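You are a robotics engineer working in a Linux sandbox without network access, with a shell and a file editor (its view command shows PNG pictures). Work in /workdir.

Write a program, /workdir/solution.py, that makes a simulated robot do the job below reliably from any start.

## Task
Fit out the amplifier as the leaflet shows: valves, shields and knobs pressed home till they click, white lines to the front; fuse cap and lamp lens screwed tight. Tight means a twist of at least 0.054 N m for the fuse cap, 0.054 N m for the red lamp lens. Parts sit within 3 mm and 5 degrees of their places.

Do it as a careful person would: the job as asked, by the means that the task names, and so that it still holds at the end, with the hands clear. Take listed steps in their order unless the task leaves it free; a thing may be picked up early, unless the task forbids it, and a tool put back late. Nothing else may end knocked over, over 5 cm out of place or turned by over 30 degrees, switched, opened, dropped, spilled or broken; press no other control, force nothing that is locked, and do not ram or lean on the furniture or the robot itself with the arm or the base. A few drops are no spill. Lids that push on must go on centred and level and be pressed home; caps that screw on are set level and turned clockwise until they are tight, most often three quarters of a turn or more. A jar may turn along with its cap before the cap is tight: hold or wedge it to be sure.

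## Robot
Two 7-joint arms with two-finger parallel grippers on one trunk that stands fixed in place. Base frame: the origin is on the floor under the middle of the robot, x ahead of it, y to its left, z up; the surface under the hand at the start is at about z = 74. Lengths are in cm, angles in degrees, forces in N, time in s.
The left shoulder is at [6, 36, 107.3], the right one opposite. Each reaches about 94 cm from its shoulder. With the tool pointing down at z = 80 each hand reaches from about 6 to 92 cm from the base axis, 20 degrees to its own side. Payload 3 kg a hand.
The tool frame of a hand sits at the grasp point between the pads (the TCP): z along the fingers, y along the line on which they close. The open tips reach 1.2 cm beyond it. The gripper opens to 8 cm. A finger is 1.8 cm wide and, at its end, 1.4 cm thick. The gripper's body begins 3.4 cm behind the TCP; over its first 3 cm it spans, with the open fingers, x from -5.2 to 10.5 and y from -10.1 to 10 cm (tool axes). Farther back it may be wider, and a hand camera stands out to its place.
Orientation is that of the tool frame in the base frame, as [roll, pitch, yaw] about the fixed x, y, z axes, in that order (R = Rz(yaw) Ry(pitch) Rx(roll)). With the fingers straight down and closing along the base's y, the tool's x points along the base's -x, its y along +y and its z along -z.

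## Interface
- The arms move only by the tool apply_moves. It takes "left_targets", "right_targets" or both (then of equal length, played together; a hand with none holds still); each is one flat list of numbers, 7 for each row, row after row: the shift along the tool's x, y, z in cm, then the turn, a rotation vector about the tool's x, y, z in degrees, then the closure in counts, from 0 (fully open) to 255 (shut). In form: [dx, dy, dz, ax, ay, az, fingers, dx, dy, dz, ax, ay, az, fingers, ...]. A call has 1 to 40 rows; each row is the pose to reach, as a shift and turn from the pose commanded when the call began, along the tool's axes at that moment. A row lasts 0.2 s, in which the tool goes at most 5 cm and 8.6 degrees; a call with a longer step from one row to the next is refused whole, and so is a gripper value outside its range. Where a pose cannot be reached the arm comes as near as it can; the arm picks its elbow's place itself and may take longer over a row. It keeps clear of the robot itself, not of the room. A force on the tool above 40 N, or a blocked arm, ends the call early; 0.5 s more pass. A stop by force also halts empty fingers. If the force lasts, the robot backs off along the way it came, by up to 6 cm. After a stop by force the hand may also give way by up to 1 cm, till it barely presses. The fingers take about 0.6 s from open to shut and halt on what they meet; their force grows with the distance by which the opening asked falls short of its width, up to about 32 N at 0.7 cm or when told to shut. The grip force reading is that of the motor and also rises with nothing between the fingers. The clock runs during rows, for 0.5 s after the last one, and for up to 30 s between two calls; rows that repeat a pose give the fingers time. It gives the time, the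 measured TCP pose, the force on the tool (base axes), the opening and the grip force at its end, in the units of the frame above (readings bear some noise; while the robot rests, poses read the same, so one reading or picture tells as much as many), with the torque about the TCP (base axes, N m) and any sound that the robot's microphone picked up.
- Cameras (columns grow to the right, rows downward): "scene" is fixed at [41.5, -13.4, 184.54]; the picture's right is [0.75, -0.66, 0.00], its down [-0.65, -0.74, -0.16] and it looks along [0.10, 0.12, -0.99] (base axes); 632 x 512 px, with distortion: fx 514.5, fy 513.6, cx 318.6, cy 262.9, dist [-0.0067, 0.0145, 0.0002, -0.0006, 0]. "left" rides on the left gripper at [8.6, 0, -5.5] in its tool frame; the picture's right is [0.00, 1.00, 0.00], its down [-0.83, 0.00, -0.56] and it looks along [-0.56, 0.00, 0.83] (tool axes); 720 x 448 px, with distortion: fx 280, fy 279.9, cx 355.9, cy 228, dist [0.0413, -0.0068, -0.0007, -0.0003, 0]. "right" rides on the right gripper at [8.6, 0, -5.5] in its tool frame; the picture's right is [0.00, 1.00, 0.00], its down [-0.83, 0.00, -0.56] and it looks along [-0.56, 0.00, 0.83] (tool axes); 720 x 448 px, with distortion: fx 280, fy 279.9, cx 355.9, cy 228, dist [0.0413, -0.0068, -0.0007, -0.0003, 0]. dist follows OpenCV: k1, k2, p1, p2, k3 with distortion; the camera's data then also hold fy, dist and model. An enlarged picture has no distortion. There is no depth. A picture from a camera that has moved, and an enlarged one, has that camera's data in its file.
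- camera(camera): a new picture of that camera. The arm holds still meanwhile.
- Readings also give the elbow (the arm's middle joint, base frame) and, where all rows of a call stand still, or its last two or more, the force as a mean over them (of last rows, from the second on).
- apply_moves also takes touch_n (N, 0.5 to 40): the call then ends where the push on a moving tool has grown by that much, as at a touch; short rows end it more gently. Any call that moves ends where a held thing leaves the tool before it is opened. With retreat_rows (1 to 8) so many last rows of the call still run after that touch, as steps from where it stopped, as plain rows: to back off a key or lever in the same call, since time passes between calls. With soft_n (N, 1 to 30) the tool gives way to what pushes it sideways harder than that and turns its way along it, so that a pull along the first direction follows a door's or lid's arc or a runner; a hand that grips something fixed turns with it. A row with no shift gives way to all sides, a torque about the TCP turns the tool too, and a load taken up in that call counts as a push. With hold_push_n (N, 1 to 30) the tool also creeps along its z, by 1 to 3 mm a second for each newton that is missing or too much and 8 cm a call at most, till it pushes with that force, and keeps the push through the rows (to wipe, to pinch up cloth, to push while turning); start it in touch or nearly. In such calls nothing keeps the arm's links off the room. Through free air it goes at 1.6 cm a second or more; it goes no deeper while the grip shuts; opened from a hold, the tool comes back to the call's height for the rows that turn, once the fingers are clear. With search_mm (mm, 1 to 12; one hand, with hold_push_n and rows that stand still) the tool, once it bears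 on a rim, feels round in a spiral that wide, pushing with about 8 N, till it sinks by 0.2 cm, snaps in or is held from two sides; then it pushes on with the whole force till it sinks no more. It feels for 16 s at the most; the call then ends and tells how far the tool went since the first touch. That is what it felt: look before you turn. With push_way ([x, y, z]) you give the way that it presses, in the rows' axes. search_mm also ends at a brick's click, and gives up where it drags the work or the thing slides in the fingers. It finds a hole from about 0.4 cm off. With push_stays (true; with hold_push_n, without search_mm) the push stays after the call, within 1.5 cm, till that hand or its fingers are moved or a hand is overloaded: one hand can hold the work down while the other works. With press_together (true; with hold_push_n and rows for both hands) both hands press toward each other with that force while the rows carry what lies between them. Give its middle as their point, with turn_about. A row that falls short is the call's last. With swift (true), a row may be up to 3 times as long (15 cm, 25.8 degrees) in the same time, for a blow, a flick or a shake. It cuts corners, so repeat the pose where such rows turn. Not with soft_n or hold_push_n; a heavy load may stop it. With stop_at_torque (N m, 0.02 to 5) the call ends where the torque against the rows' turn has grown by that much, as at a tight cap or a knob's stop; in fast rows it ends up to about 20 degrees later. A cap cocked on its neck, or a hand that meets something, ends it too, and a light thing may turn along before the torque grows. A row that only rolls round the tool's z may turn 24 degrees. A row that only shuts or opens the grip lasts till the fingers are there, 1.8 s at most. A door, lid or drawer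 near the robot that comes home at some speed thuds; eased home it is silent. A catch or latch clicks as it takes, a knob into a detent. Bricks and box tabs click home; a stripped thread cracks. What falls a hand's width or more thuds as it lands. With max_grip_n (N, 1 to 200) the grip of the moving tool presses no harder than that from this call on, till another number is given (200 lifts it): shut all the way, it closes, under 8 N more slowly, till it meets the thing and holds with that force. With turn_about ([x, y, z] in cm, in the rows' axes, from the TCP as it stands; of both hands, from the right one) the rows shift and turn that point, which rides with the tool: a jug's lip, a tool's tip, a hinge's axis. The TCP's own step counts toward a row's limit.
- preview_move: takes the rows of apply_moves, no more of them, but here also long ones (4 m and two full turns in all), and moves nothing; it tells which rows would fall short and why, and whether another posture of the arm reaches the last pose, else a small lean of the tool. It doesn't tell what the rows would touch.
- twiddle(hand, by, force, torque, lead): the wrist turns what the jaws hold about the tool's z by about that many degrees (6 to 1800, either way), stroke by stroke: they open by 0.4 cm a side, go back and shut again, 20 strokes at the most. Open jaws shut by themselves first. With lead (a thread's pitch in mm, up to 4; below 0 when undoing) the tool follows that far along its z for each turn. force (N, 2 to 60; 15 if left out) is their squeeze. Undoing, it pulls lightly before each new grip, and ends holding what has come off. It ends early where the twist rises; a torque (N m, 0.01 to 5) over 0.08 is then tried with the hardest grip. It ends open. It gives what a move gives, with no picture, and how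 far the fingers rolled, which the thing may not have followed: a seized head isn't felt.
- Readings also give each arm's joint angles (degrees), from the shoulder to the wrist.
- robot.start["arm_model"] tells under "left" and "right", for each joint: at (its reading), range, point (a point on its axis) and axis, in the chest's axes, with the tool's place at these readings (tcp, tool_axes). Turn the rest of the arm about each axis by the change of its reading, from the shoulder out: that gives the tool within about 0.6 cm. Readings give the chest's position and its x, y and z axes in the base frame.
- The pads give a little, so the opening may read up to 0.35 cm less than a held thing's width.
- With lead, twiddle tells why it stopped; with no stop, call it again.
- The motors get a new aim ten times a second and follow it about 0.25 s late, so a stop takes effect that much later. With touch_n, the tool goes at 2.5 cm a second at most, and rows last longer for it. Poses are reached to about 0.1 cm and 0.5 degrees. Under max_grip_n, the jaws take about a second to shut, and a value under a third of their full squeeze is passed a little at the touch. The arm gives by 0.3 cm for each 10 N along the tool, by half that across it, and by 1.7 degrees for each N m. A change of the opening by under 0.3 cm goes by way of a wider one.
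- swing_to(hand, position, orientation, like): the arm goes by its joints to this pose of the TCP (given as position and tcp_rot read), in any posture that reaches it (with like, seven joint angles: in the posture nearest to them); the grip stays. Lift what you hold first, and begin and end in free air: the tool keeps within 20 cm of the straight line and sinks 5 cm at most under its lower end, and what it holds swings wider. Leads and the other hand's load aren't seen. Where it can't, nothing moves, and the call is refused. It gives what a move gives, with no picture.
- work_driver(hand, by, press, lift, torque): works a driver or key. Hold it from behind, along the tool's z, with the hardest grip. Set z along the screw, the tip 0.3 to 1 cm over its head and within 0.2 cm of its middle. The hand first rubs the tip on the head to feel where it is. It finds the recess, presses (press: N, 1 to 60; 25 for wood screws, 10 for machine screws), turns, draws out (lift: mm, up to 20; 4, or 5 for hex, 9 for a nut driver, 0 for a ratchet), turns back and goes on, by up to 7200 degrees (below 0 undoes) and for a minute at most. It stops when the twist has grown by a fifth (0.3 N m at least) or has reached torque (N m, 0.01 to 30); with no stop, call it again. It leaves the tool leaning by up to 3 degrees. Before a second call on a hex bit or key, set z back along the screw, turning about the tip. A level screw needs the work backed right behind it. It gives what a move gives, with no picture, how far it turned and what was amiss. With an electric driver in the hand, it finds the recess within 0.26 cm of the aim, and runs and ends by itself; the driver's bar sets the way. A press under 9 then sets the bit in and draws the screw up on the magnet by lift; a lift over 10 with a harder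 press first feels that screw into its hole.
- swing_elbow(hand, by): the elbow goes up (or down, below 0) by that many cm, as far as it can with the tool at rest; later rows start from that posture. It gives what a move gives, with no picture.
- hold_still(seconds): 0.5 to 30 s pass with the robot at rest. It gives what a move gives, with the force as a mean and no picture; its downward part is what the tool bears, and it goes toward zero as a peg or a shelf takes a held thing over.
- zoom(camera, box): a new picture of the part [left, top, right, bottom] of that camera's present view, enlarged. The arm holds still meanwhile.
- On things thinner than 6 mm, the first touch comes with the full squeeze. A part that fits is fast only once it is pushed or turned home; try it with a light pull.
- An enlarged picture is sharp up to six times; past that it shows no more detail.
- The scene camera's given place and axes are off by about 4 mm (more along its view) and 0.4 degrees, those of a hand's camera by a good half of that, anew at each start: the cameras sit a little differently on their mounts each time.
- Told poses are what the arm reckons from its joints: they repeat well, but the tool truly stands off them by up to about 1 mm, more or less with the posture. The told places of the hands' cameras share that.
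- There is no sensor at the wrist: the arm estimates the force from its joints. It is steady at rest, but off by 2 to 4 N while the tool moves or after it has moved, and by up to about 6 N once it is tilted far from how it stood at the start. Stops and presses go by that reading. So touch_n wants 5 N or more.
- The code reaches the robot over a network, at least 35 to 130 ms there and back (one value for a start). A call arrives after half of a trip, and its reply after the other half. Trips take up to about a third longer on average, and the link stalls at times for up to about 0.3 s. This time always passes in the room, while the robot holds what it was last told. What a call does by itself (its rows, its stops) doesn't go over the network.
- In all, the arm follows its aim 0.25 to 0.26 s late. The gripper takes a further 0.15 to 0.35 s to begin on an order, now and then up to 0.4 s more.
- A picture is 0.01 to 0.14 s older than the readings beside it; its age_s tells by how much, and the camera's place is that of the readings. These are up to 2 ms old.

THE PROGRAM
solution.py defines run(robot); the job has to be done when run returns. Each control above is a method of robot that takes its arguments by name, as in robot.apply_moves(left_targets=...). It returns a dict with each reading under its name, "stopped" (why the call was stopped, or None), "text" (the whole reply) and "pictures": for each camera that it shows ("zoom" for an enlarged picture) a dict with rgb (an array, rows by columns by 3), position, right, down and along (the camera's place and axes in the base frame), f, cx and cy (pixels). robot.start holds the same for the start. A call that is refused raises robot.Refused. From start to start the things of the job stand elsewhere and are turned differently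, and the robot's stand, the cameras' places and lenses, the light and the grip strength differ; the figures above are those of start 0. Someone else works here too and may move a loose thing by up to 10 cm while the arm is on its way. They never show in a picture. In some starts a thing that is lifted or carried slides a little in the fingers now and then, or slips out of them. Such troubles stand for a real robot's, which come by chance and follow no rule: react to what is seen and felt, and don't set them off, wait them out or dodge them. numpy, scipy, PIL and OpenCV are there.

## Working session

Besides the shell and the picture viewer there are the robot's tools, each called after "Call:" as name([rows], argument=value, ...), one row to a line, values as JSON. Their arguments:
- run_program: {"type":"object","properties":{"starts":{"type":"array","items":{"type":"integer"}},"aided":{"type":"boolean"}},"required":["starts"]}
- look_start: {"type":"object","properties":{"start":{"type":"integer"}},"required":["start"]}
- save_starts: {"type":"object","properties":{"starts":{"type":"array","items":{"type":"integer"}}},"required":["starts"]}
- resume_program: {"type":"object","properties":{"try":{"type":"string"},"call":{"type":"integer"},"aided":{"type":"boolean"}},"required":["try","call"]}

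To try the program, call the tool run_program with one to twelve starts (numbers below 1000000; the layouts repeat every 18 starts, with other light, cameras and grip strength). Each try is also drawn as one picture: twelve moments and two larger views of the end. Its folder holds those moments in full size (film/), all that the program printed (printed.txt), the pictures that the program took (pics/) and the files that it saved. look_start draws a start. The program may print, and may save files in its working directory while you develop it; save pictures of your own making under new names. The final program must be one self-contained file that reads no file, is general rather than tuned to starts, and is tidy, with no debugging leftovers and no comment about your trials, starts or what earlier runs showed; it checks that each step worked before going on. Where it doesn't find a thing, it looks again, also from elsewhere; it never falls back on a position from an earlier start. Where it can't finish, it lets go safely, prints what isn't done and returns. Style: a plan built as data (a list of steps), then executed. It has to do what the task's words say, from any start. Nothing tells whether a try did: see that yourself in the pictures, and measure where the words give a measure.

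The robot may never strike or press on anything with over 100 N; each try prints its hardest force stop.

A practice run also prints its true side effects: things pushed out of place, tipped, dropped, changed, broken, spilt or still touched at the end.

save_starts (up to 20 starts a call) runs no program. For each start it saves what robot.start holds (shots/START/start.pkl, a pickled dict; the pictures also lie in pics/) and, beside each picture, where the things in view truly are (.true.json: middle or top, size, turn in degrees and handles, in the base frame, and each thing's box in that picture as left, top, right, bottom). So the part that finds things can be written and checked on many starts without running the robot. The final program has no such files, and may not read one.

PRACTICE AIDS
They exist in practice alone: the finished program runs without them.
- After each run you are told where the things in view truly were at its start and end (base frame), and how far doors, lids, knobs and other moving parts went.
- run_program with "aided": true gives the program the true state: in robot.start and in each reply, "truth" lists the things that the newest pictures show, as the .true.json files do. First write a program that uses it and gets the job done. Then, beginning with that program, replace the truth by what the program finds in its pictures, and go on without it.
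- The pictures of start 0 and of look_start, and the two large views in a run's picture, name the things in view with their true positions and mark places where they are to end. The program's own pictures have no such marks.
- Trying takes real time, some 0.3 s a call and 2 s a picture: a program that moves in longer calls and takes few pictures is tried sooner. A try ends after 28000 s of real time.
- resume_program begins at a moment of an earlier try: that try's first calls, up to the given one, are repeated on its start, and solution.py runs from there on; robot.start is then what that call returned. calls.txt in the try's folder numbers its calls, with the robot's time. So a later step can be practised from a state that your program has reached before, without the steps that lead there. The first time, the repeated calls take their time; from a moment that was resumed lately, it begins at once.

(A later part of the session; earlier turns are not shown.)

```bash
cd /workdir && cat dev/mock.py; echo ------; cat dev/world.py; echo -----; cat dev/data.py; echo ----; cat dev/t25.py; cat dev/ed.py; cat build.sh; ls dev survey tries 2>/dev/null | tr '\n' ' '
```

```text
# kinematic smoke test of solution.py: mock.py LAYOUT
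import sys,os,pickle,numpy as np,types
from scipy.spatial.transform import Rotation as Ro
n=int(sys.argv[1]); os.makedirs(f'/tmp/mock{n}',exist_ok=True); os.chdir(f'/tmp/mock{n}')
sys.path[:0]=['/workdir','/workdir/dev']
import solution as S, world
r0=world.mkroom(n); K={k.name:k for k in vars(S).values() if isinstance(k,S.Kind)}
parts=[S.Part(K[p.kind.name],p.foot,p.turn) for p in r0.parts]; F=lambda f:S.Frame(f.origin,f.yaw)
class Bot:
    class Refused(Exception): pass
    def __init__(s):
        s.start=pickle.load(open(f'/workdir/shots/{n}/start.pkl','rb')); s.r=dict(s.start); s.held={}; s.r['text']=''
        s.P={h:np.array(s.r[h+'_position']) for h in('left','right')}; s.R={h:Ro.from_euler('xyz',s.r[h+'_tcp_rot'],degrees=True) for h in s.P}
    def apply_moves(s,left_targets=None,right_targets=None,**k):
        h='left' if left_targets else 'right'; T=np.reshape(left_targets or right_targets,(-1,7)); assert len(T)<=40; s.r['text']=''
        D=np.vstack([np.zeros(7),T]); assert np.linalg.norm(np.diff(D[:,:3],axis=0),axis=1).max()<=5
        Q=Ro.from_rotvec(D[:,3:6],degrees=True); assert np.degrees((Q[:-1].inv()*Q[1:]).magnitude()).max()<=8.6
        s.P[h]=s.P[h]+s.R[h].apply(T[-1,:3]); s.R[h]=s.R[h]*Q[-1]; gap=8*(1-T[-1,6]/255); P=s.P[h].copy(); f=0; e=s.R[h].as_euler('xyz',degrees=True)
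        if gap>0.01: s.held.pop(h,None)
        elif h not in s.held:
            p=min(parts,key=lambda p:np.linalg.norm(p.foot+[0,0,p.kind.tips+1.2]-P)-2*p.kind.radius); s.held[h]=(p,P[2]-p.foot[2],p.turn-e[2])
        if h in s.held:
            p,dz,dt=s.held[h]; gap=2*p.kind.radius; on=np.all(np.abs(r0.amp.from_base(P)[:2])<(9,16))
            floor=74+(p.kind.home+.4*(p.kind in(S.CAP,S.LENS))-.5*(p.kind is S.FUSE) if on else 0)+dz
            if P[2]<floor:
                f=22*(floor-P[2]); P[2]=floor
                if on and not p.fitted and p.kind not in(S.CAP,S.LENS,S.FUSE): s.r['text']='heard: snap'; p.fitted=True
            p.foot=P-[0,0,dz]; p.turn=dt+e[2]
        s.r.update({h+'_position':P,h+'_tcp_rot':e,h+'_finger_gap':gap,h+'_ft_force':[0,0,f],h+'_ft_torque':[0,0,.2*(gap<1.9)]}); s.r['clock']+=.6+.2*len(T); return dict(s.r)
    def hold_still(s,seconds): s.r['text']=''; s.r['clock']+=seconds; return dict(s.r)
    def camera(s,camera): return {'pictures':s.start['pictures']}
    def zoom(s,camera,box): return {'pictures':{'zoom':s.start['pictures'][camera]}}
def fake(name,f):
    if not hasattr(S,name): return
    real=getattr(S,name); cnt=[0]
    def g(*a,**k):
        cnt[0]+=1
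        if cnt[0]<3:
            try: real(*a,**k)
            except S.Trouble: pass
        return f(*a,**k)
    setattr(S,name,g)
fake('spot_amplifier',lambda *a:F(r0.amp)); fake('calibrate',lambda *a:(F(r0.amp),np.zeros(6))); fake('spot_leaflet',lambda *a:F(r0.leaflet))
fake('spot_rack',lambda *a:F(r0.rack)); fake('fit_rack',lambda *a:F(r0.rack)); fake('spot_clutter',lambda *a:[])
fake('spot_parts',lambda v,k,s:[(1,p.foot) for p in parts if p.kind is k and p.foot[2]<75])
fake('fit_part',lambda v,k,near,*a:min((p for p in parts if p.kind is k),key=lambda p:np.linalg.norm(p.foot-near)).frame)
fake('line_turn',lambda v,top:(S.wrap(min(parts,key=lambda p:np.linalg.norm(p.top-top)).turn),3))
if os.path.exists('/workdir/dev/mock2.py'): exec(open('/workdir/dev/mock2.py').read())
b=Bot(); S.run(b); print('clock',b.r['clock'])
------
import pickle,sys,time
sys.path.insert(0,'/workdir/dev')
from lib import *
np.set_printoptions(precision=2,suppress=True,linewidth=200)
W=pickle.load(open('/workdir/dev/world.pkl','rb'))
W[11]['T']['red lamp lens']=[[42.8,-30.6,74,0]]; W[14]['T']['red lamp lens']=[[53,-35,74,0]]; W[9]['T']['red lamp lens']=[[45.8,-24.2,74,0]]
NAMES={'small preamp valve':PREAMP,'valve shield':SHIELD,'black power valve':POWER,'red rectifier valve':RECTIFIER,'fuse':FUSE,'fuse cap':CAP,'red lamp lens':LENS,'cream knob':KNOB}
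def mkroom(n):
    w=W[n]; r=Room(Frame(w['amp'][0].round(0),0.0),None,Frame(*w['leaf']))
    for name,L in w['T'].items():
        for x,y,z,t in L: r.parts.append(Part(NAMES[name],np.array([x,y,z]),t))
    p=min((p for p in r.parts if p.kind is PREAMP),key=lambda p:p.foot[0]); r.rack=Frame(np.r_[p.foot[:2],74],p.turn)
    return r
def mkarms():
    rd={'left_position':[50,30,105],'right_position':[50,-30,105],'left_tcp_rot':[180,0,-180],'right_tcp_rot':[180,0,-180],'left_finger_gap':8,'right_finger_gap':8}
    rd=pickle.load(open('/workdir/shots/0/start.pkl','rb'))
    return Arm(None,'left',rd),Arm(None,'right',rd)
STEPS=[(PREAMP,VALVE_ROW,y) for y in PREAMP_SOCKETS]+[(SHIELD,VALVE_ROW,y) for y in PREAMP_SOCKETS]+[(k,VALVE_ROW,y) for k,y in zip((POWER,POWER,RECTIFIER),OCTAL_SOCKETS)]+[(FUSE,FRONT_ROW,FUSE_HOLDER),(CAP,FRONT_ROW,FUSE_HOLDER),(LENS,FRONT_ROW,PILOT_LAMP)]+[(KNOB,FRONT_ROW,y) for y in SHAFTS]
def mkpose(tcp,R):
    roll,pitch,yaw=Rotation.from_matrix(R).as_euler('xyz',degrees=True); return Pose(np.array(tcp),wrap(yaw+180),pitch,wrap(roll+180))
def V(p,m=np.zeros(6)): return View(p,mkpose(p['tcp'],p['R']) if 'tcp' in p else None,p.get('gap',8),m)
def loadpic(f):
    import json; p=json.load(open(f[:-4]+'.json')); p['rgb']=cv2.imread(f)[...,::-1]; return p
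def V0(p):
    h=mkpose(p['tcp'],p['R']); return View(p,h,p.get('gap',8),np.r_[h.from_base(p['position'])-CAMERA,0,0,0])
-----
import pickle,cv2,numpy as np,glob,functools
from scipy.spatial.transform import Rotation as Ro
from lib import *
np.set_printoptions(precision=2,suppress=True,linewidth=200)
K={k.name:k for k in (PREAMP,SHIELD,POWER,RECTIFIER,FUSE,CAP,LENS,KNOB)}
TN={PREAMP:'small preamp valve',SHIELD:'valve shield',POWER:'black power valve',RECTIFIER:'red rectifier valve',FUSE:'fuse',CAP:'fuse cap',LENS:'red lamp lens',KNOB:'cream knob'}
@functools.lru_cache(4)
def raw(run): return pickle.load(open(f"/workdir/runs/{run.replace('_','_start')}/out.pkl",'rb'))
def runs(p): return sorted(f.split('/')[-2].replace('start','') for f in glob.glob(f'/workdir/runs/{p}_start*/out.pkl'))
def mkview(p,mount=None):
    r,pi,y=Ro.from_matrix(p['R']).as_euler('xyz',degrees=True)
    v=View(dict(p,rgb=cv2.imdecode(p['jpg'],1)),Pose(p['tcp'],wrap(y+180),pi,wrap(r+180)),p['gap'],p['mount'] if mount is None else mount); v.p=p; return v
def room_of(s):
    return Room(Frame(*s["amp"]),Frame(*s["rack"]),Frame(*s["leaflet"]),Frame(*s["amp"]).at(0,59.5,0),[Part(K[n],f,t,0.,ft) for n,f,t,ft in s['parts']])
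def show(v,s=1):
    return cv2.resize(np.clip(v.rgb*150,0,255).astype(np.uint8),None,fx=s,fy=s,interpolation=cv2.INTER_AREA)
def arms(run):
    st=pickle.load(open('/workdir/shots/0/start.pkl','rb')); return [Arm(None,s,dict(st)) for s in ('right','left')]
----
# planner on dropped samples
from data import *
import time,sys
from multiprocessing import Pool
S=pickle.load(open('/workdir/survey/drops.pkl','rb')); F={f[0]:f[1:] for f in pickle.load(open('/workdir/survey/dropfit2.pkl','rb'))}
class R: start=pickle.load(open('/workdir/shots/0/start.pkl','rb'))
def play(room,p):
    j=Job(R); j.room=room; k=p.kind
    for a in j.arms: a.amp=room.amp
    step=next(s for s in PLAN if s.kind is k); o=[]; t=time.time()
    for _ in range(8):
        c=next(filter(None,j.options(step,[p])),None)
        if c is None: o.append('STUCK'); break
        o.append('%s%s%.0f>%.0f/%.1f'%(c.part.kind.name[:2]*(c.part is not p),c.arm.side[0].upper(),c.pick.lean,c.place.lean,c.merit))
        try:
            a=c.arm; a.aim=a.parking; a.route(c.pick.raised(clear_height(c.pick,c.part)),c.opening,room.solids()); a.aim=c.pick.raised(3); a.route(c.place.raised(2),c.opening,room.solids(c.part),c.place.from_base(c.goal.shape(.3)[::3]))
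        except Trouble: o.append('NOWAY')
        if c.goal.fitted: break
        g=c.goal; c.part.take_pose(g.moved(0,0,90*round(g.tilt/90)-g.tilt).resting(74))
    else: o.append('STUCK')
    return ' '.join(o)+' %.0fs'%(time.time()-t)
def one(i):
    s=S[i]; k=K[s['kind']]; room=room_of(s['state']); p=Part(k,*F[i]); f=room.floor(p.middle)
    if abs(p.shape()[:,2].min()-f)<.5: p=p.resting(f)
    room.parts.append(p); return '%d %s %.0f z%.0f: %s'%(i,k.name[:6],p.tilt,f-74,play(room,p))
if __name__=='__main__':
    with Pool(2) as P: print(*P.map(one,[i for i in F if F[i][2]>1],1),sep='\n')
def sub(f,a,b):
    f='/workdir/'+f; s=open(f).read(); assert s.count(a)==1,(f,s.count(a),a); open(f,'w').write(s.replace(a,b,1))
def cut(f,a,z,b=''):
    "replace from a up to (not including) z"
    f='/workdir/'+f; s=open(f).read(); i=s.index(a); j=s.index(z,i+1) if z else len(s); open(f,'w').write(s[:i]+b+s[j:])
#!/bin/bash
cd /workdir; cat src/*.py "$@" > solution.py; cat src/*.py > dev/lib.py; python3 -m py_compile solution.py
dev: ampcal.py ba0.py ba1.pkl ba1.py base.py both.sh d1.py data.py e1.py e2.py e3.py e4.py e5.py e6.py ed.py f1.py geo.py lib.py mkworld.py mock.py mock2.py mont.py pm.py sm.py src_023 st.py strip.npy t1.py t10.py t11.py t12.py t13.py t14.py t15.py t16.py t17.py t18.py t19.py t2.py t20.py t21.py t22.py t23.py t24.py t25.py t26.py t3.py t4.py t5.py t6.py t7.py t8.py t9.py w0.py world.pkl world.py x0.py x1.py x10.py x11.py x12.py x2.py x3.py x4.py x5.py x6.py x7.py x8.py x9.py  survey: 0.pkl 1.pkl 10.pkl 11.pkl 12.pkl 13.pkl 14.pkl 15.pkl 16.pkl 17.pkl 2.pkl 3.pkl 4.pkl 5.pkl 6.pkl 7.pkl 8.pkl 9.pkl dropfit.pkl dropfit2.pkl drops.pkl lines.pkl 
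```

```bash
cd /workdir; ls | tr '\n' ' '
```

```text
NOTES.md __pycache__ build.sh dev pics runs shots solution.py src start0 survey v 
```

```bash
cd /workdir && cat dev/mock2.py; echo -----; cat dev/x12.py; echo ----; cat dev/w0.py | head -20; echo ----; cat dev/t18.py; echo ---; cat dev/t24.py; cat dev/sm.py
```

```text
_bi=Bot.__init__
def _i(s):
    _bi(s); s.start['truth']=[{'name':'valve shield','centre':next(p for p in parts if p.kind is S.SHIELD).foot}]
Bot.__init__=_i
Bot.swing_to=lambda s,**k:dict(s.r)
-----
def measure_turn(view,part):
    T=[t for t in OUT[-1][1]['truth'] or [] if t['name']==TN[part.kind] and np.hypot(*(t['centre']-part.foot)[:2])<1.5]
    if not T: return 0.0
    log('  TURN',wrap(T[0]['yaw']+90),T[0]['centre'],T[0]['tilt']); return wrap(T[0]['yaw']+90)
def is_tight(a,kind,turned,tw):
    if turned<1080+330: return False
    log('  TW',round(turned),np.round(np.array(tw)*100).astype(int).tolist()); return True
def state(j,**k):
    r=j.room; OUT.append(('state',dict(k,amp=(r.amp.origin,r.amp.yaw),rack=(r.rack.origin,r.rack.yaw),leaflet=(r.leaflet.origin,r.leaflet.yaw),mounts={a.side:a.mount for a in j.arms},parts=[(p.kind.name,p.foot,p.turn,p.fitted) for p in r.parts])))
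def where(j,a,kind):
    for cam in (a.side,'scene',None):
        if cam is None: j.park(a); cam='scene'
        T=[t for t in a.robot.camera(camera=cam).get('truth',[]) if t['name']==TN[kind] and all(np.hypot(*(t['centre']-p)[:2])>1 for p in [p.foot for p in j.room.parts if p.kind is kind]+[np.array(d['centre']) for d in j.gone if d['name']==TN[kind]])]
        if T: return T[0]
def close(j,kind,p,tag):
    a=max(j.arms,key=lambda a:len(j.vantages(a,p,0))); V=j.vantages(a,p,0); S=V[:1]
    for v in j.vantages(a,p,20)+V:
        if len(S)<3 and all(abs(wrap(v.yaw-s.yaw))>=80 for s in S): S.append(v)
    a.robot.tag=tag
    for v in S: j.travel(a,v,8.); a.rest(); a.look_at(p,kind.height/2+2.5)
def block(j,kind,t): j.room.clutter.append(Solid(Frame(np.r_[t['centre'][:2],t['foot_top_z'][1]]),0,0,max(kind.radius,kind.height/2.5*(t['tilt']>20))))
def drops(j,n):
    R=np.random.default_rng(n); r=j.room; j.gone=[]; state(j); base=list(r.clutter)
    for b,batch in enumerate([[SHIELD,KNOB,CAP,POWER,FUSE,PREAMP],[KNOB,SHIELD,KNOB,LENS,RECTIFIER,PREAMP]]):
        D=[]
        for kind in batch:
            try:
                c,f=j.choose(next(s for s in PLAN if s.kind is kind)); j.fetch(c); a=c.arm; u=R.random()
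                for _ in range(200):
                    p=r.amp.to_base([R.uniform(-8,4),R.uniform(-15,15),0]) if u<.4 else c.part.foot+np.r_[R.normal(size=2)*3,0] if u<.75 else np.array([R.uniform(46,54),R.uniform(-20,20),0])
                    p[2]=74+kind.tips+R.uniform(6,20); g=a.wind(Pose(p,R.uniform(-180,180),c.pick.lean-R.uniform(5,30)))
                    if a.slack(g)>2 and a.room_at([g],5,r.solids(c.part),load_balls(kind,kind.tips+3))[0]>=1.5: break
                j.travel(a,g); j.held=None; a.set_fingers(open_gap(kind)+.6); a.rest(2); r.parts.remove(c.part); a.move(a.aim.raised(max(0,96-a.aim.point[2])))
                t=where(j,a,kind); log('  DROP',g.point,t)
                if t: j.gone.append(t); block(j,kind,t)
                D.append((kind,t,g.point))
            except Trouble as t: log('TROUBLE',t); a=c.arm; j.held=None; a.set_fingers(open_gap(kind)); a.set_fingers(open_gap(kind)); a.glide(a.aim.raised(6)); r.parts=[p for p in r.parts if p is not c.part]
        for a in j.arms:
            a.robot.tag='again%d'%b
            for v in j.overviews[a]: j.travel(a,v.hand,8.); a.settle(v.hand,.06); a.look()
        state(j,D=[(k.name,t,g) for k,t,g in D]); keepc=r.clutter; r.clutter=list(base)
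        for i,(kind,t,g) in enumerate(D):
            if t and t['centre'][2]>73: close(j,kind,np.array(t['centre']),'close%d.%d'%(b,i))
        r.clutter=keepc
    for kind in (PREAMP,POWER):
        c=max((plain_carry(a,r.loose(kind)[0],s,r) for a in j.arms for s in free_spots(r)[:3]),key=lambda c:c.merit)
        if c.merit>0: j.fetch(c); set_down(j,c); true(c.arm,kind,c.goal.origin,'after')
def full(j,n):
    i=tries=0; INJ={2:{1:100,6:170,13:25},3:{0:-15,8:-8,16:-10},8:{7:60,14:12}}.get(n,{}); state(j)
    for _ in range(32):
        if i>=len(PLAN): break
        s=PLAN[i]; c=None
        try:
            c,f=j.choose(s)
            if i in INJ and f is s.fasten:
                d=plain_carry(c.arm,c.part,Frame(c.goal.origin,INJ[i]),j.room)
                if d.merit>0: c=replace(d,goal=c.goal)
            j.fetch(c); f(j,c)
            if f is s.fasten: c.part.fitted=True; i+=1; tries=0
        except Trouble as t:
            tries+=1; print('step',i,s.kind.name,str(t)[:75])
            if c is None: i+=1; continue
            a=c.arm; log('TROUBLE at',a.pose.point,'gap',a.gap,a.read('joint angles').round()); was=j.held; j.held=None
            a.resync(); a.set_fingers(open_gap(s.kind)); a.set_fingers(open_gap(s.kind)); a.glide(a.aim.raised(max(0,min(6,95-a.aim.point[2]))))
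            views=[]
            for b in j.arms:
                b.robot.tag='again'
                for v in j.overviews[b]: j.travel(b,v.hand,8.); b.settle(v.hand,.06); views.append(b.look())
            j.gone=[]; j.room.parts.remove(c.part); t=where(j,a,s.kind); log('  NOW',t); state(j,D=[(s.kind.name,t,a.pose.point)])
            if was and t and t['centre'][2]>73: close(j,s.kind,np.array(t['centre']),'close'); block(j,s.kind,t)
            if was or tries>1 or s.kind not in LOOSE_KINDS: i+=1; tries=0
            j.list_parts(views,[s.kind for s in PLAN[i:]])
def _run(robot):
    T=[t for t in robot.start['truth'] if t['name']=='valve shield'][0]['centre']
    n=min(WORLD,key=lambda n:min(np.hypot(s[0]-T[0],s[1]-T[1]) for s in WORLD[n]['T']['valve shield']))
    j=Job(robot); robot.tag='survey'; j.survey([s.kind for s in PLAN]); LIMIT[0]=1500
    (full if n in (2,3,4,8,13) else drops)(j,n)
    for a in j.arms: j.park(a)
----

WORLD={0: {'leaf': [[86.0, 0.8, 74.0], 0.0], 'T': {'fuse': [[56.8, 22.5, 74.3, 27.0]], 'small preamp valve': [[60.6, 24.4, 75.1, 27.0], [66.8, 27.6, 75.1, 27.0], [73.0, 30.8, 75.1, 27.0]], 'valve shield': [[82.2, -23.1, 74.0, -4.0], [72.0, -21.9, 74.0, 9.0], [74.5, -28.1, 74.0, -22.0]], 'black power valve': [[63.0, 32.4, 74.4, 27.0], [69.3, 35.6, 74.4, 27.0]], 'red rectifier valve': [[56.8, 29.2, 74.4, 27.0]], 'cream knob': [[61.3, -21.5, 74.0, -3.0], [45.7, -24.3, 74.0, 115.0], [51.9, -25.1, 74.0, 19.0], [60.0, -26.4, 74.0, 33.0], [65.3, -21.7, 74.0, 32.0]], 'fuse cap': [[92.6, -26.7, 74.0, 2.0]], 'red lamp lens': [[78.2, -12.0, 74.0, 15.0]]}}, 1: {'leaf': [[84.2, -6.5, 74.0], 2.0], 'T': {'fuse': [[62.6, 30.7, 74.3, -29.0]], 'small preamp valve': [[66.3, 28.7, 75.1, -29.0], [72.4, 25.3, 75.1, -29.0], [78.5, 21.9, 75.1, -29.0]], 'valve shield':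 [[79.1, -25.8, 74.0, -19.0], [71.0, -23.6, 74.0, 107.0], [87.2, -32.2, 74.0, 0.0]], 'black power valve': [[74.3, 31.1, 74.4, -29.0], [80.4, 27.7, 74.4, -29.0]], 'red rectifier valve': [[68.1, 34.5, 74.4, -29.0]], 'cream knob': [[58.8, -25.5, 74.0, -17.0], [50.8, -29.0, 74.0, -25.0], [69.8, -39.7, 74.0, -174.0], [60.3, -21.1, 74.0, 5.0], [59.9, -29.3, 74.0, 0.0]], 'fuse cap': [[65.2, -31.6, 74.0, 160.0]], 'red lamp lens': [[64.2, -21.6, 74.0, 0.0]]}}, 2: {'leaf': [[82.8, -6.8, 74.0], 2.0], 'T': {'fuse': [[64.6, 27.6, 74.3, 19.0]], 'small preamp valve': [[68.6, 28.9, 75.1, 19.0], [75.2, 31.2, 75.1, 19.0], [81.9, 33.4, 75.1, 19.0]], 'valve shield': [[72.5, -18.7, 74.0, -17.0], [78.6, -24.0, 74.0, -20.0], [83.7, -32.4, 74.0, 2.0]], 'black power valve': [[72.2, 36.5, 74.4, 19.0], [78.8, 38.7, 74.4, 19.0]], 'red rectifier valve': [[65.5, 34.2, 74.4, 19.0]], 'cream knob': [[54.2, -17.9, 74.0, -24.0], [55.1, -21.9, 74.0, 2.0], [61.9, -24.9, 74.0, -10.0], [58.6, -17.7, 74.0, 172.0], [67.9, -21.1, 74.0, -16.0]], 'fuse cap': [[48.5, -11.0, 74.0, -31.0]], 'red lamp lens': [[69.6, -26.2, 74.0, 0.0]]}}, 3: {'leaf': [[92.7, -1.1, 74.0], -1.0], 'T': {'fuse': [[67.0, 36.3, 74.3, -22.0]], 'small preamp valve': [[70.8, 34.7, 75.1, -22.0], [77.3, 32.1, 75.1, -22.0], [83.8, 29.4, 75.1, -22.0]], 'valve shield': [[84.8, -16.8, 74.0, 0.0], [81.7, -26.9, 74.0, 17.0], [85.5, -32.6, 74.0, -25.0]], 'black power valve': [[78.5, 38.1, 74.4, -22.0], [85.0, 35.4, 74.4, -22.0]], 'red rectifier valve': [[72.0, 40.7, 74.4, -22.0]], 'cream knob': [[74.3, -24.0, 74.0, -28.0], [55.1, -16.2, 74.0, -24.0], [52.9, -21.5, 74.0, -7.0], [69.0, -18.9, 74.0, 44.0], [67.6, -29.3, 74.0, 31.0]], 'fuse cap': [[67.0, -24.2, 74.0, -159.0]], 'red lamp lens': [[79.6, -21.4, 74.0, 0.0]]}}, 4: {'leaf': [[87.9, -11.3, 74.0],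 5.0], 'T': {'fuse': [[58.5, 15.5, 74.3, 26.0]], 'small preamp valve': [[62.3, 17.4, 75.1, 26.0], [68.6, 20.4, 75.1, 26.0], [74.9, 23.5, 75.1, 26.0]], 'valve shield': [[75.3, -27.0, 74.0, -23.0], [73.1, -42.2, 74.0, 1.0], [80.6, -40.0, 74.0, 23.0]], 'black power valve': [[64.9, 25.3, 74.4, 26.0], [71.1, 28.4, 74.4, 26.0]], 'red rectifier valve': [[58.6, 22.2, 74.4, 26.0]], 'cream knob': [[55.9, -28.4, 74.0, -17.0], [74.6, -36.0, 74.0, -9.0], [52.6, -36.0, 74.0, 6.0], [78.9, -34.2, 74.0, -21.0], [66.4, -38.7, 74.0, 7.0]], 'fuse cap': [[82.8, -44.7, 74.0, 114.0]], 'red lamp lens': [[53.2, -23.8, 74.0, 0.0]]}}, 5: {'leaf': [[87.9, -3.4, 74.0], -1.0], 'T': {'fuse': [[54.7, 28.2, 74.3, 30.0]], 'small preamp valve': [[58.3, 30.3, 75.1, 30.0], [64.4, 33.8, 75.1, 30.0], [70.5, 37.3, 75.1, 30.0]], 'valve shield': [[77.9, -21.0, 74.0, -9.0], [71.9, -24.9, 74.0, -34.0], [79.7, -31.5, 74.0, 2.0]], 'black power valve': [[60.4, 38.4, 74.4, 30.0], [66.4, 41.9, 74.4, 30.0]], 'red rectifier valve': [[54.3, 34.9, 74.4, 30.0]], 'cream knob': [[46.5, -8.0, 74.0, -37.0], [49.7, -24.1, 74.0, 1.0], [66.8, -32.8, 74.0, -31.0], [62.5, -18.4, 74.0, 107.0], [65.0, -26.7, 74.0, -26.0]], 'fuse cap': [[71.3, -15.8, 74.0, 157.0]], 'red lamp lens': [[73.2, -32.2, 74.0, 0.0]]}}, 6: {'leaf': [[86.6, 4.4, 74.0], -7.0], 'T': {'fuse': [[57.9, 26.5, 74.3, 13.0]], 'small preamp valve': [[62.0, 27.4, 75.1, 13.0], [68.8, 29.0, 75.1, 13.0], [75.7, 30.5, 75.1, 13.0]], 'valve shield': [[84.6, -26.4, 74.0, 14.0], [70.2, -33.5, 74.0, -12.0], [85.4, -31.8, 74.0, -57.0]], 'black power valve': [[66.4, 34.6, 74.4, 13.0], [73.2, 36.1, 74.4, 13.0]], 'red rectifier valve': [[59.5, 33.0, 74.4, 13.0]], 'cream knob': [[51.9, -21.6, 74.0, -25.0], [47.6, -18.6, 74.0, 14.0], [49.1, -31.1, 74.0, 1.0], [59.0, -25.3, 74.0, -21.0],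 [73.3, -20.8, 74.0, 87.0]], 'fuse cap': [[54.3, -33.2, 74.0, 169.0]], 'red lamp lens': [[80.0, -6.4, 74.0, 0.0]]}}, 7: {'leaf': [[86.5, -4.7, 74.0], -3.0], 'T': {'fuse': [[61.5, 22.4, 74.3, -1.0]], 'small preamp valve': [[65.7, 22.4, 75.1, -1.0], [72.7, 22.2, 75.1, -1.0], [79.7, 22.1, 75.1, -1.0]], 'valve shield': [[74.9, -25.0, 74.0, 17.0], [80.7, -20.0, 74.0, -15.0], [72.0, -30.1, 74.0, -11.0]], 'black power valve': [[71.7, 28.2, 74.4, -1.0], [78.7, 28.1, 74.4, -1.0]], 'red rectifier valve': [[64.7, 28.4, 74.4, -1.0]], 'cream knob': [[50.1, -11.3, 74.0, -31.0], [54.7, -33.8, 74.0, -28.0], [59.7, -34.3, 74.0, 6.0], [59.7, -24.5, 74.0, -54.0], [67.4, -29.8, 74.0, 108.0]], 'fuse cap': [[83.1, -31.5, 74.0, 3.0]], 'red lamp lens': [[70.2, -37.2, 74.0, 0.0]]}}, 8: {'leaf': [[88.6, 5.2, 74.0], -2.0], 'T': {'fuse': [[62.8, 34.9, 74.3, -1.0]], 'small preamp valve': [[67.0, 34.9, 75.1, -1.0], [74.0, 34.8, 75.1, -1.0], [81.0, 34.7, 75.1, -1.0]], 'valve shield': [[79.2, -15.0, 74.0, 31.0], [88.7, -20.2, 74.0, -24.0], [79.1, -30.8, 74.0, 4.0]], 'black power valve': [[72.9, 40.8, 74.4, -1.0], [79.9, 40.7, 74.4, -1.0]], 'red rectifier valve': [[65.9, 40.9, 74.4, -1.0]], 'cream knob': [[69.3, -12.5, 74.0, 23.0], [50.0, -12.7, 74.0, -149.0], [57.6, -25.2, 74.0, 10.0], [60.1, -14.3, 74.0, -7.0], [79.2, -23.3, 74.0, -162.0]], 'fuse cap': [[88.1, -27.1, 74.0, 36.0]], 'red lamp lens': [[83.8, -15.4, 74.0, 0.0]]}}, 9: {'leaf': [[84.0, 3.1, 74.0], -2.0], 'T': {'fuse': [[57.9, 43.3, 74.3, -29.0]], 'small preamp valve': [[61.6, 41.3, 75.1, -29.0], [67.7, 37.9, 75.1, -29.0], [73.9, 34.6, 75.1, -29.0]], 'valve shield': [[77.6, -11.8, 74.0, -37.0], [77.6, -17.6, 74.0, 12.0], [78.1, -29.8, 74.0, -7.0]], 'black power valve': [[69.5, 43.8, 74.4, -29.0], [75.7, 40.4, 74.4, -29.0]], 'red rectifier valve':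 [[63.4, 47.1, 74.4, -29.0]], 'cream knob': [[47.2, -8.7, 74.0, 13.0], [56.0, -14.7, 74.0, -28.0], [71.5, -21.7, 74.0, 36.0], [69.6, -11.2, 74.0, -59.0], [65.3, -25.0, 74.0, -29.0]], 'fuse cap': [[47.2, -1.4, 74.0, 158.0]], 'red lamp lens': [[61.4, -33.6, 74.0, 0.0]]}}, 10: {'leaf': [[89.5, -0.1, 74.0], -2.0], 'T': {'fuse': [[67.6, 27.6, 74.3, 11.0]], 'small preamp valve': [[71.7, 28.4, 75.1, 11.0], [78.6, 29.7, 75.1, 11.0], [85.5, 30.9, 75.1, 11.0]], 'valve shield': [[77.9, -19.3, 74.0, -21.0], [75.3, -28.9, 74.0, 20.0], [82.3, -29.5, 74.0, -14.0]], 'black power valve': [[76.3, 35.3, 74.4, 11.0], [83.2, 36.6, 74.4, 11.0]], 'red rectifier valve': [[69.4, 34.1, 74.4, 11.0]], 'cream knob': [[60.1, -20.9, 74.0, -2.0], [62.1, -27.3, 74.0, 16.0], [69.2, -33.4, 74.0, -31.0], [67.6, -17.2, 74.0, 23.0], [70.4, -24.9, 74.0, -29.0]], 'fuse cap': [[84.2, -35.1, 74.0, -110.0]], 'red lamp lens': [[80.0, -24.2, 74.0, 0.0]]}}, 11: {'leaf': [[85.3, 6.8, 74.0], 9.0], 'T': {'fuse': [[53.4, 32.2, 74.3, -31.0]], 'small preamp valve': [[57.0, 30.0, 75.1, -31.0], [63.0, 26.5, 75.1, -31.0], [69.1, 22.9, 75.1, -31.0]], 'valve shield': [[87.3, -18.3, 74.0, -16.0], [89.9, -25.8, 74.0, -5.0], [73.2, -36.8, 74.0, -12.0]], 'black power valve': [[65.1, 32.2, 74.4, -31.0], [71.1, 28.6, 74.4, -31.0]], 'red rectifier valve': [[59.1, 35.8, 74.4, -31.0]], 'cream knob': [[60.6, -24.8, 74.0, -6.0], [53.5, -20.7, 74.0, 29.0], [58.3, -29.4, 74.0, -36.0], [76.5, -20.6, 74.0, 9.0], [71.2, -21.1, 74.0, -6.0]], 'fuse cap': [[91.9, -18.6, 74.0, -167.0]], 'red lamp lens': [[42.8, -30.6, 74.0, 0.0]]}}, 12: {'leaf': [[83.0, 6.7, 74.0], 4.0], 'T': {'fuse': [[51.0, 39.4, 74.3, -8.0]], 'small preamp valve': [[55.2, 38.9, 75.1, -8.0], [62.1, 38.0, 75.1, -8.0], [69.1, 37.0, 75.1, -8.0]], 'valve shield': [[69.7, -18.3, 74.0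, 27.0], [88.6, -19.5, 74.0, -29.0], [88.7, -26.2, 74.0, 23.0]], 'black power valve': [[61.7, 44.1, 74.4, -8.0], [68.7, 43.1, 74.4, -8.0]], 'red rectifier valve': [[54.8, 45.0, 74.4, -8.0]], 'cream knob': [[52.7, -6.0, 74.0, 69.0], [55.3, -21.0, 74.0, -3.0], [57.2, -25.3, 74.0, -30.0], [50.9, -13.3, 74.0, -15.0], [62.9, -18.4, 74.0, 16.0]], 'fuse cap': [[52.0, -0.1, 74.0, 21.0]], 'red lamp lens': [[68.8, -12.6, 74.0, 0.0]]}}, 13: {'leaf': [[86.3, 3.3, 74.0], -4.0], 'T': {'fuse': [[57.9, 17.0, 74.3, 8.0]], 'small preamp valve': [[62.1, 17.6, 75.1, 8.0], [69.0, 18.6, 75.1, 8.0], [76.0, 19.6, 75.1, 8.0]], 'valve shield': [[71.4, -30.0, 74.0, 14.0], [81.2, -31.6, 74.0, -35.0], [78.1, -37.4, 74.0, 27.0]], 'black power valve': [[67.0, 24.4, 74.4, 8.0], [73.9, 25.4, 74.4, 8.0]], 'red rectifier valve': [[60.1, 23.4, 74.4, 8.0]], 'cream knob': [[54.5, -27.9, 74.0, -26.0], [58.8, -38.3, 74.0, 13.0], [57.9, -34.2, 74.0, 178.0], [75.8, -31.3, 74.0, 3.0], [59.6, -28.1, 74.0, -14.0]], 'fuse cap': [[44.6, -19.0, 74.0, 129.0]], 'red lamp lens': [[80.6, -18.8, 74.0, 0.0]]}}, 14: {'leaf': [[85.2, 5.1, 74.0], 7.0], 'T': {'fuse': [[53.3, 22.5, 74.3, 35.0]], 'small preamp valve': [[56.7, 24.9, 75.1, 35.0], [62.5, 29.0, 75.1, 35.0], [68.2, 33.0, 75.1, 35.0]], 'valve shield': [[75.7, -22.0, 74.0, 14.0], [65.7, -35.8, 74.0, 28.0], [72.1, -32.2, 74.0, 18.0]], 'black power valve': [[58.0, 33.2, 74.4, 35.0], [63.8, 37.2, 74.4, 35.0]], 'red rectifier valve': [[52.3, 29.2, 74.4, 35.0]], 'cream knob': [[57.5, -22.3, 74.0, -3.0], [52.8, -30.2, 74.0, -12.0], [59.5, -28.8, 74.0, -136.0], [69.8, -25.0, 74.0, 19.0], [64.9, -29.9, 74.0, -76.0]], 'fuse cap': [[89.2, -20.7, 74.0, -111.0]], 'red lamp lens': [[45.0, -35.0, 74.0, 0.0]]}}, 15: {'leaf': [[84.0, -2.5, 74.0], 13.0], 'T': {'fuse': [[55.8, 19.1, 74.3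, 11.0]], 'small preamp valve': [[60.0, 19.9, 75.1, 11.0], [66.8, 21.2, 75.1, 11.0], [73.7, 22.6, 75.1, 11.0]], 'valve shield': [[86.2, -29.4, 74.0, 22.0], [84.3, -36.9, 74.0, -28.0], [77.9, -30.8, 74.0, -37.0]], 'black power valve': [[64.5, 26.9, 74.4, 11.0], [71.4, 28.2, 74.4, 11.0]], 'red rectifier valve': [[57.6, 25.5, 74.4, 11.0]], 'cream knob': [[48.9, -21.3, 74.0, 29.0], [53.4, -38.6, 74.0, -21.0], [50.2, -30.4, 74.0, 22.0], [69.8, -33.2, 74.0, -163.0], [60.2, -30.8, 74.0, -16.0]], 'fuse cap': [[78.7, -37.0, 74.0, 88.0]], 'red lamp lens': [[47.2, -26.6, 74.0, 0.0]]}}, 16: {'leaf': [[87.9, -11.2, 74.0], 2.0], 'T': {'fuse': [[59.3, 26.4, 74.3, 10.0]], 'small preamp valve': [[63.4, 27.1, 75.1, 10.0], [70.3, 28.3, 75.1, 10.0], [77.2, 29.5, 75.1, 10.0]], 'valve shield': [[81.3, -13.4, 74.0, -4.0], [82.7, -25.3, 74.0, 4.0], [75.0, -38.0, 74.0, 8.0]], 'black power valve': [[68.1, 34.0, 74.4, 10.0], [75.0, 35.2, 74.4, 10.0]], 'red rectifier valve': [[61.2, 32.8, 74.4, 10.0]], 'cream knob': [[58.3, -21.0, 74.0, -7.0], [70.5, -36.5, 74.0, -19.0], [60.8, -39.5, 74.0, -4.0], [67.5, -21.5, 74.0, 19.0], [64.6, -29.8, 74.0, 41.0]], 'fuse cap': [[82.3, -36.7, 74.0, 22.0]], 'red lamp lens': [[72.8, -28.2, 74.0, 0.0]]}}, 17: {'leaf': [[86.4, 1.7, 74.0], -5.0], 'T': {'fuse': [[58.2, 26.2, 74.3, 14.0]], 'small preamp valve': [[62.2, 27.2, 75.1, 14.0], [69.0, 29.0, 75.1, 14.0], [75.8, 30.7, 75.1, 14.0]], 'valve shield': [[80.7, -25.8, 74.0, -173.0], [71.4, -33.3, 74.0, -5.0], [69.1, -39.0, 74.0, -20.0]], 'black power valve': [[66.4, 34.5, 74.4, 14.0], [73.1, 36.2, 74.4, 14.0]], 'red rectifier valve': [[59.6, 32.7, 74.4, 14.0]], 'cream knob': [[50.2, -14.0, 74.0, -23.0], [49.4, -30.2, 74.0, 57.0], [59.7, -27.3, 74.0, 97.0], [57.5, -22.6, 74.0, -30.0], [65.8, -30.8, 74.0, 5.0]], 'fuse cap':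 [[83.8, -33.3, 74.0, -140.0]], 'red lamp lens': [[71.4, -28.8, 74.0, 0.0]]}}}
AMPS={0: [66.0, -1.0, 74.0], 1: [66.0, -1.0, 74.0], 2: [66.0, 4.0, 74.0], 3: [71.0, 4.0, 74.0], 4: [71.0, -6.0, 74.0], 5: [66.0, 4.0, 74.0], 6: [66.0, -1.0, 74.0], 7: [66.0, -1.0, 74.0], 8: [66.0, 9.0, 74.0], 9: [66.0, 9.0, 74.0], 10: [71.0, 4.0, 74.0], 11: [66.0, -1.0, 74.0], 12: [66.0, 9.0, 74.0], 13: [66.0, -6.0, 74.0], 14: [66.0, -1.0, 74.0], 15: [66.0, -6.0, 74.0], 16: [66.0, -1.0, 74.0], 17: [66.0, -1.0, 74.0]}
----
from data import *
import time,sys
from multiprocessing import Pool
cv2.setNumThreads(1)
S=pickle.load(open('/workdir/survey/drops.pkl','rb'))
def one(i):
    s=S[i]; V=[mkview(p) for p in s['V']]; k=K[s['kind']]; c=np.array(s['t']['centre']); R=np.random.default_rng(i); room=room_of(s['state']); room.parts=[]
    G=lambda k:Part(k,c+R.uniform(-1.2,1.2,3)).resting(room.floor(c))
    sc,p=find_part(V,G(k),room); KK=[q for q in K.values() if q is not k]
    return k.name,sc,np.linalg.norm((p.middle-c)[:2]),p.tilt-s['t']['tilt'],[(q.name,find_part(V,G(q),room)[0],k.name[:2]+k.name[-1]) for q in (KK[i%7],KK[(i+3)%7])],(i,p.foot,p.turn,p.tilt)
with Pool(2) as P: R=P.map(one,[i for i,s in enumerate(S) if s['V']],1)
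for k in K:
    print(k,'TRUE',*['%.2f%s'%(r[1],'(!%.1f %.0f)'%r[2:4]*bool(r[2]>.3 or abs(r[3])>5)) for r in R if r[0]==k],'\n   FALSE',*sorted(['%.2f%s'%f[1:] for r in R for f in r[4] if f[0]==k])[::-1][:12])
pickle.dump([r[5] for r in R],open('/workdir/survey/dropfit2.pkl','wb'))
---
from f1 import *
from multiprocessing import Pool
cv2.setNumThreads(1)
def one(run):
    out=[]
    for n,p in raw(run):
        if not n.startswith('pre ') or not p.get('truth'): continue
        for k in (PREAMP,POWER,RECTIFIER,FUSE):
            if k.name[:4]!=n[4:8]: continue
            T=[t for t in p['truth'] if t['name']==TN[k] and np.hypot(*(t['centre']-p['tcp'])[:2])<.6 and t['tilt']<8]
            if not T or p['gap']<2*k.radius+.5 or T[0]['centre'][2]>80: continue
            v=mkview(p); z={PREAMP:1.1,FUSE:.3}.get(k,.4); q=Part(k,np.r_[p['tcp'][:2],74+z]); s,r=match([v],q,.8); s2,_=match([v],replace(q,foot=q.foot+heading(v.hand.yaw+90)*(k.radius+1)),.8)
            out.append((k.name,s,s2,*(r.foot-T[0]['centre'])[:2],*(q.foot-T[0]['centre'])[:2]))
    return out
with Pool(2) as P: R=sum(P.map(one,runs('023'),1),[])
for k in (PREAMP,POWER,RECTIFIER,FUSE):
    A=np.array([r[1:] for r in R if r[0]==k.name]); print(k.name,len(A),'score',np.percentile(A[:,0],[0,20,50,100]),'off',np.percentile(A[:,1],[50,100]),'err',np.percentile(np.hypot(A[:,2],A[:,3]),[50,90,100]),'prior',np.percentile(np.hypot(A[:,4],A[:,5]),[50,90,100]))
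# montage of snaps: sm.py cols scale RUN:idx,idx|RUN:name ...
import sys,pickle,cv2,numpy as np
from mont import mont
def load(run):
    O=pickle.load(open(f'/workdir/runs/{run}/out.pkl','rb'))
    for n,p in O:
        if 'jpg' in p: p['rgb']=cv2.imdecode(p['jpg'],1)
    return O
if __name__=='__main__':
    s=float(sys.argv[2]); ims=[]
    for a in sys.argv[3:]:
        run,sel=a.split(':'); O=load(run.replace('_','_start'))
        I=[int(i) for i in sel.split(',')] if sel[-1].isdigit() else [i for i,o in enumerate(O) if any(w in o[0] for w in sel.split(','))]
        for i in I:
            im=O[i][1]['rgb'][::-1,::-1].astype(float); im=np.clip(im/np.percentile(im,85)*150,0,255).astype(np.uint8)
            im=cv2.resize(im,(int(720*s),int(448*s)),interpolation=cv2.INTER_AREA); cv2.putText(im,f'{run} {i} {O[i][0]}',(3,14),0,.45,(0,255,0),1); ims.append(im)
    mont(ims,int(sys.argv[1]),'/workdir/v/a.png')
```

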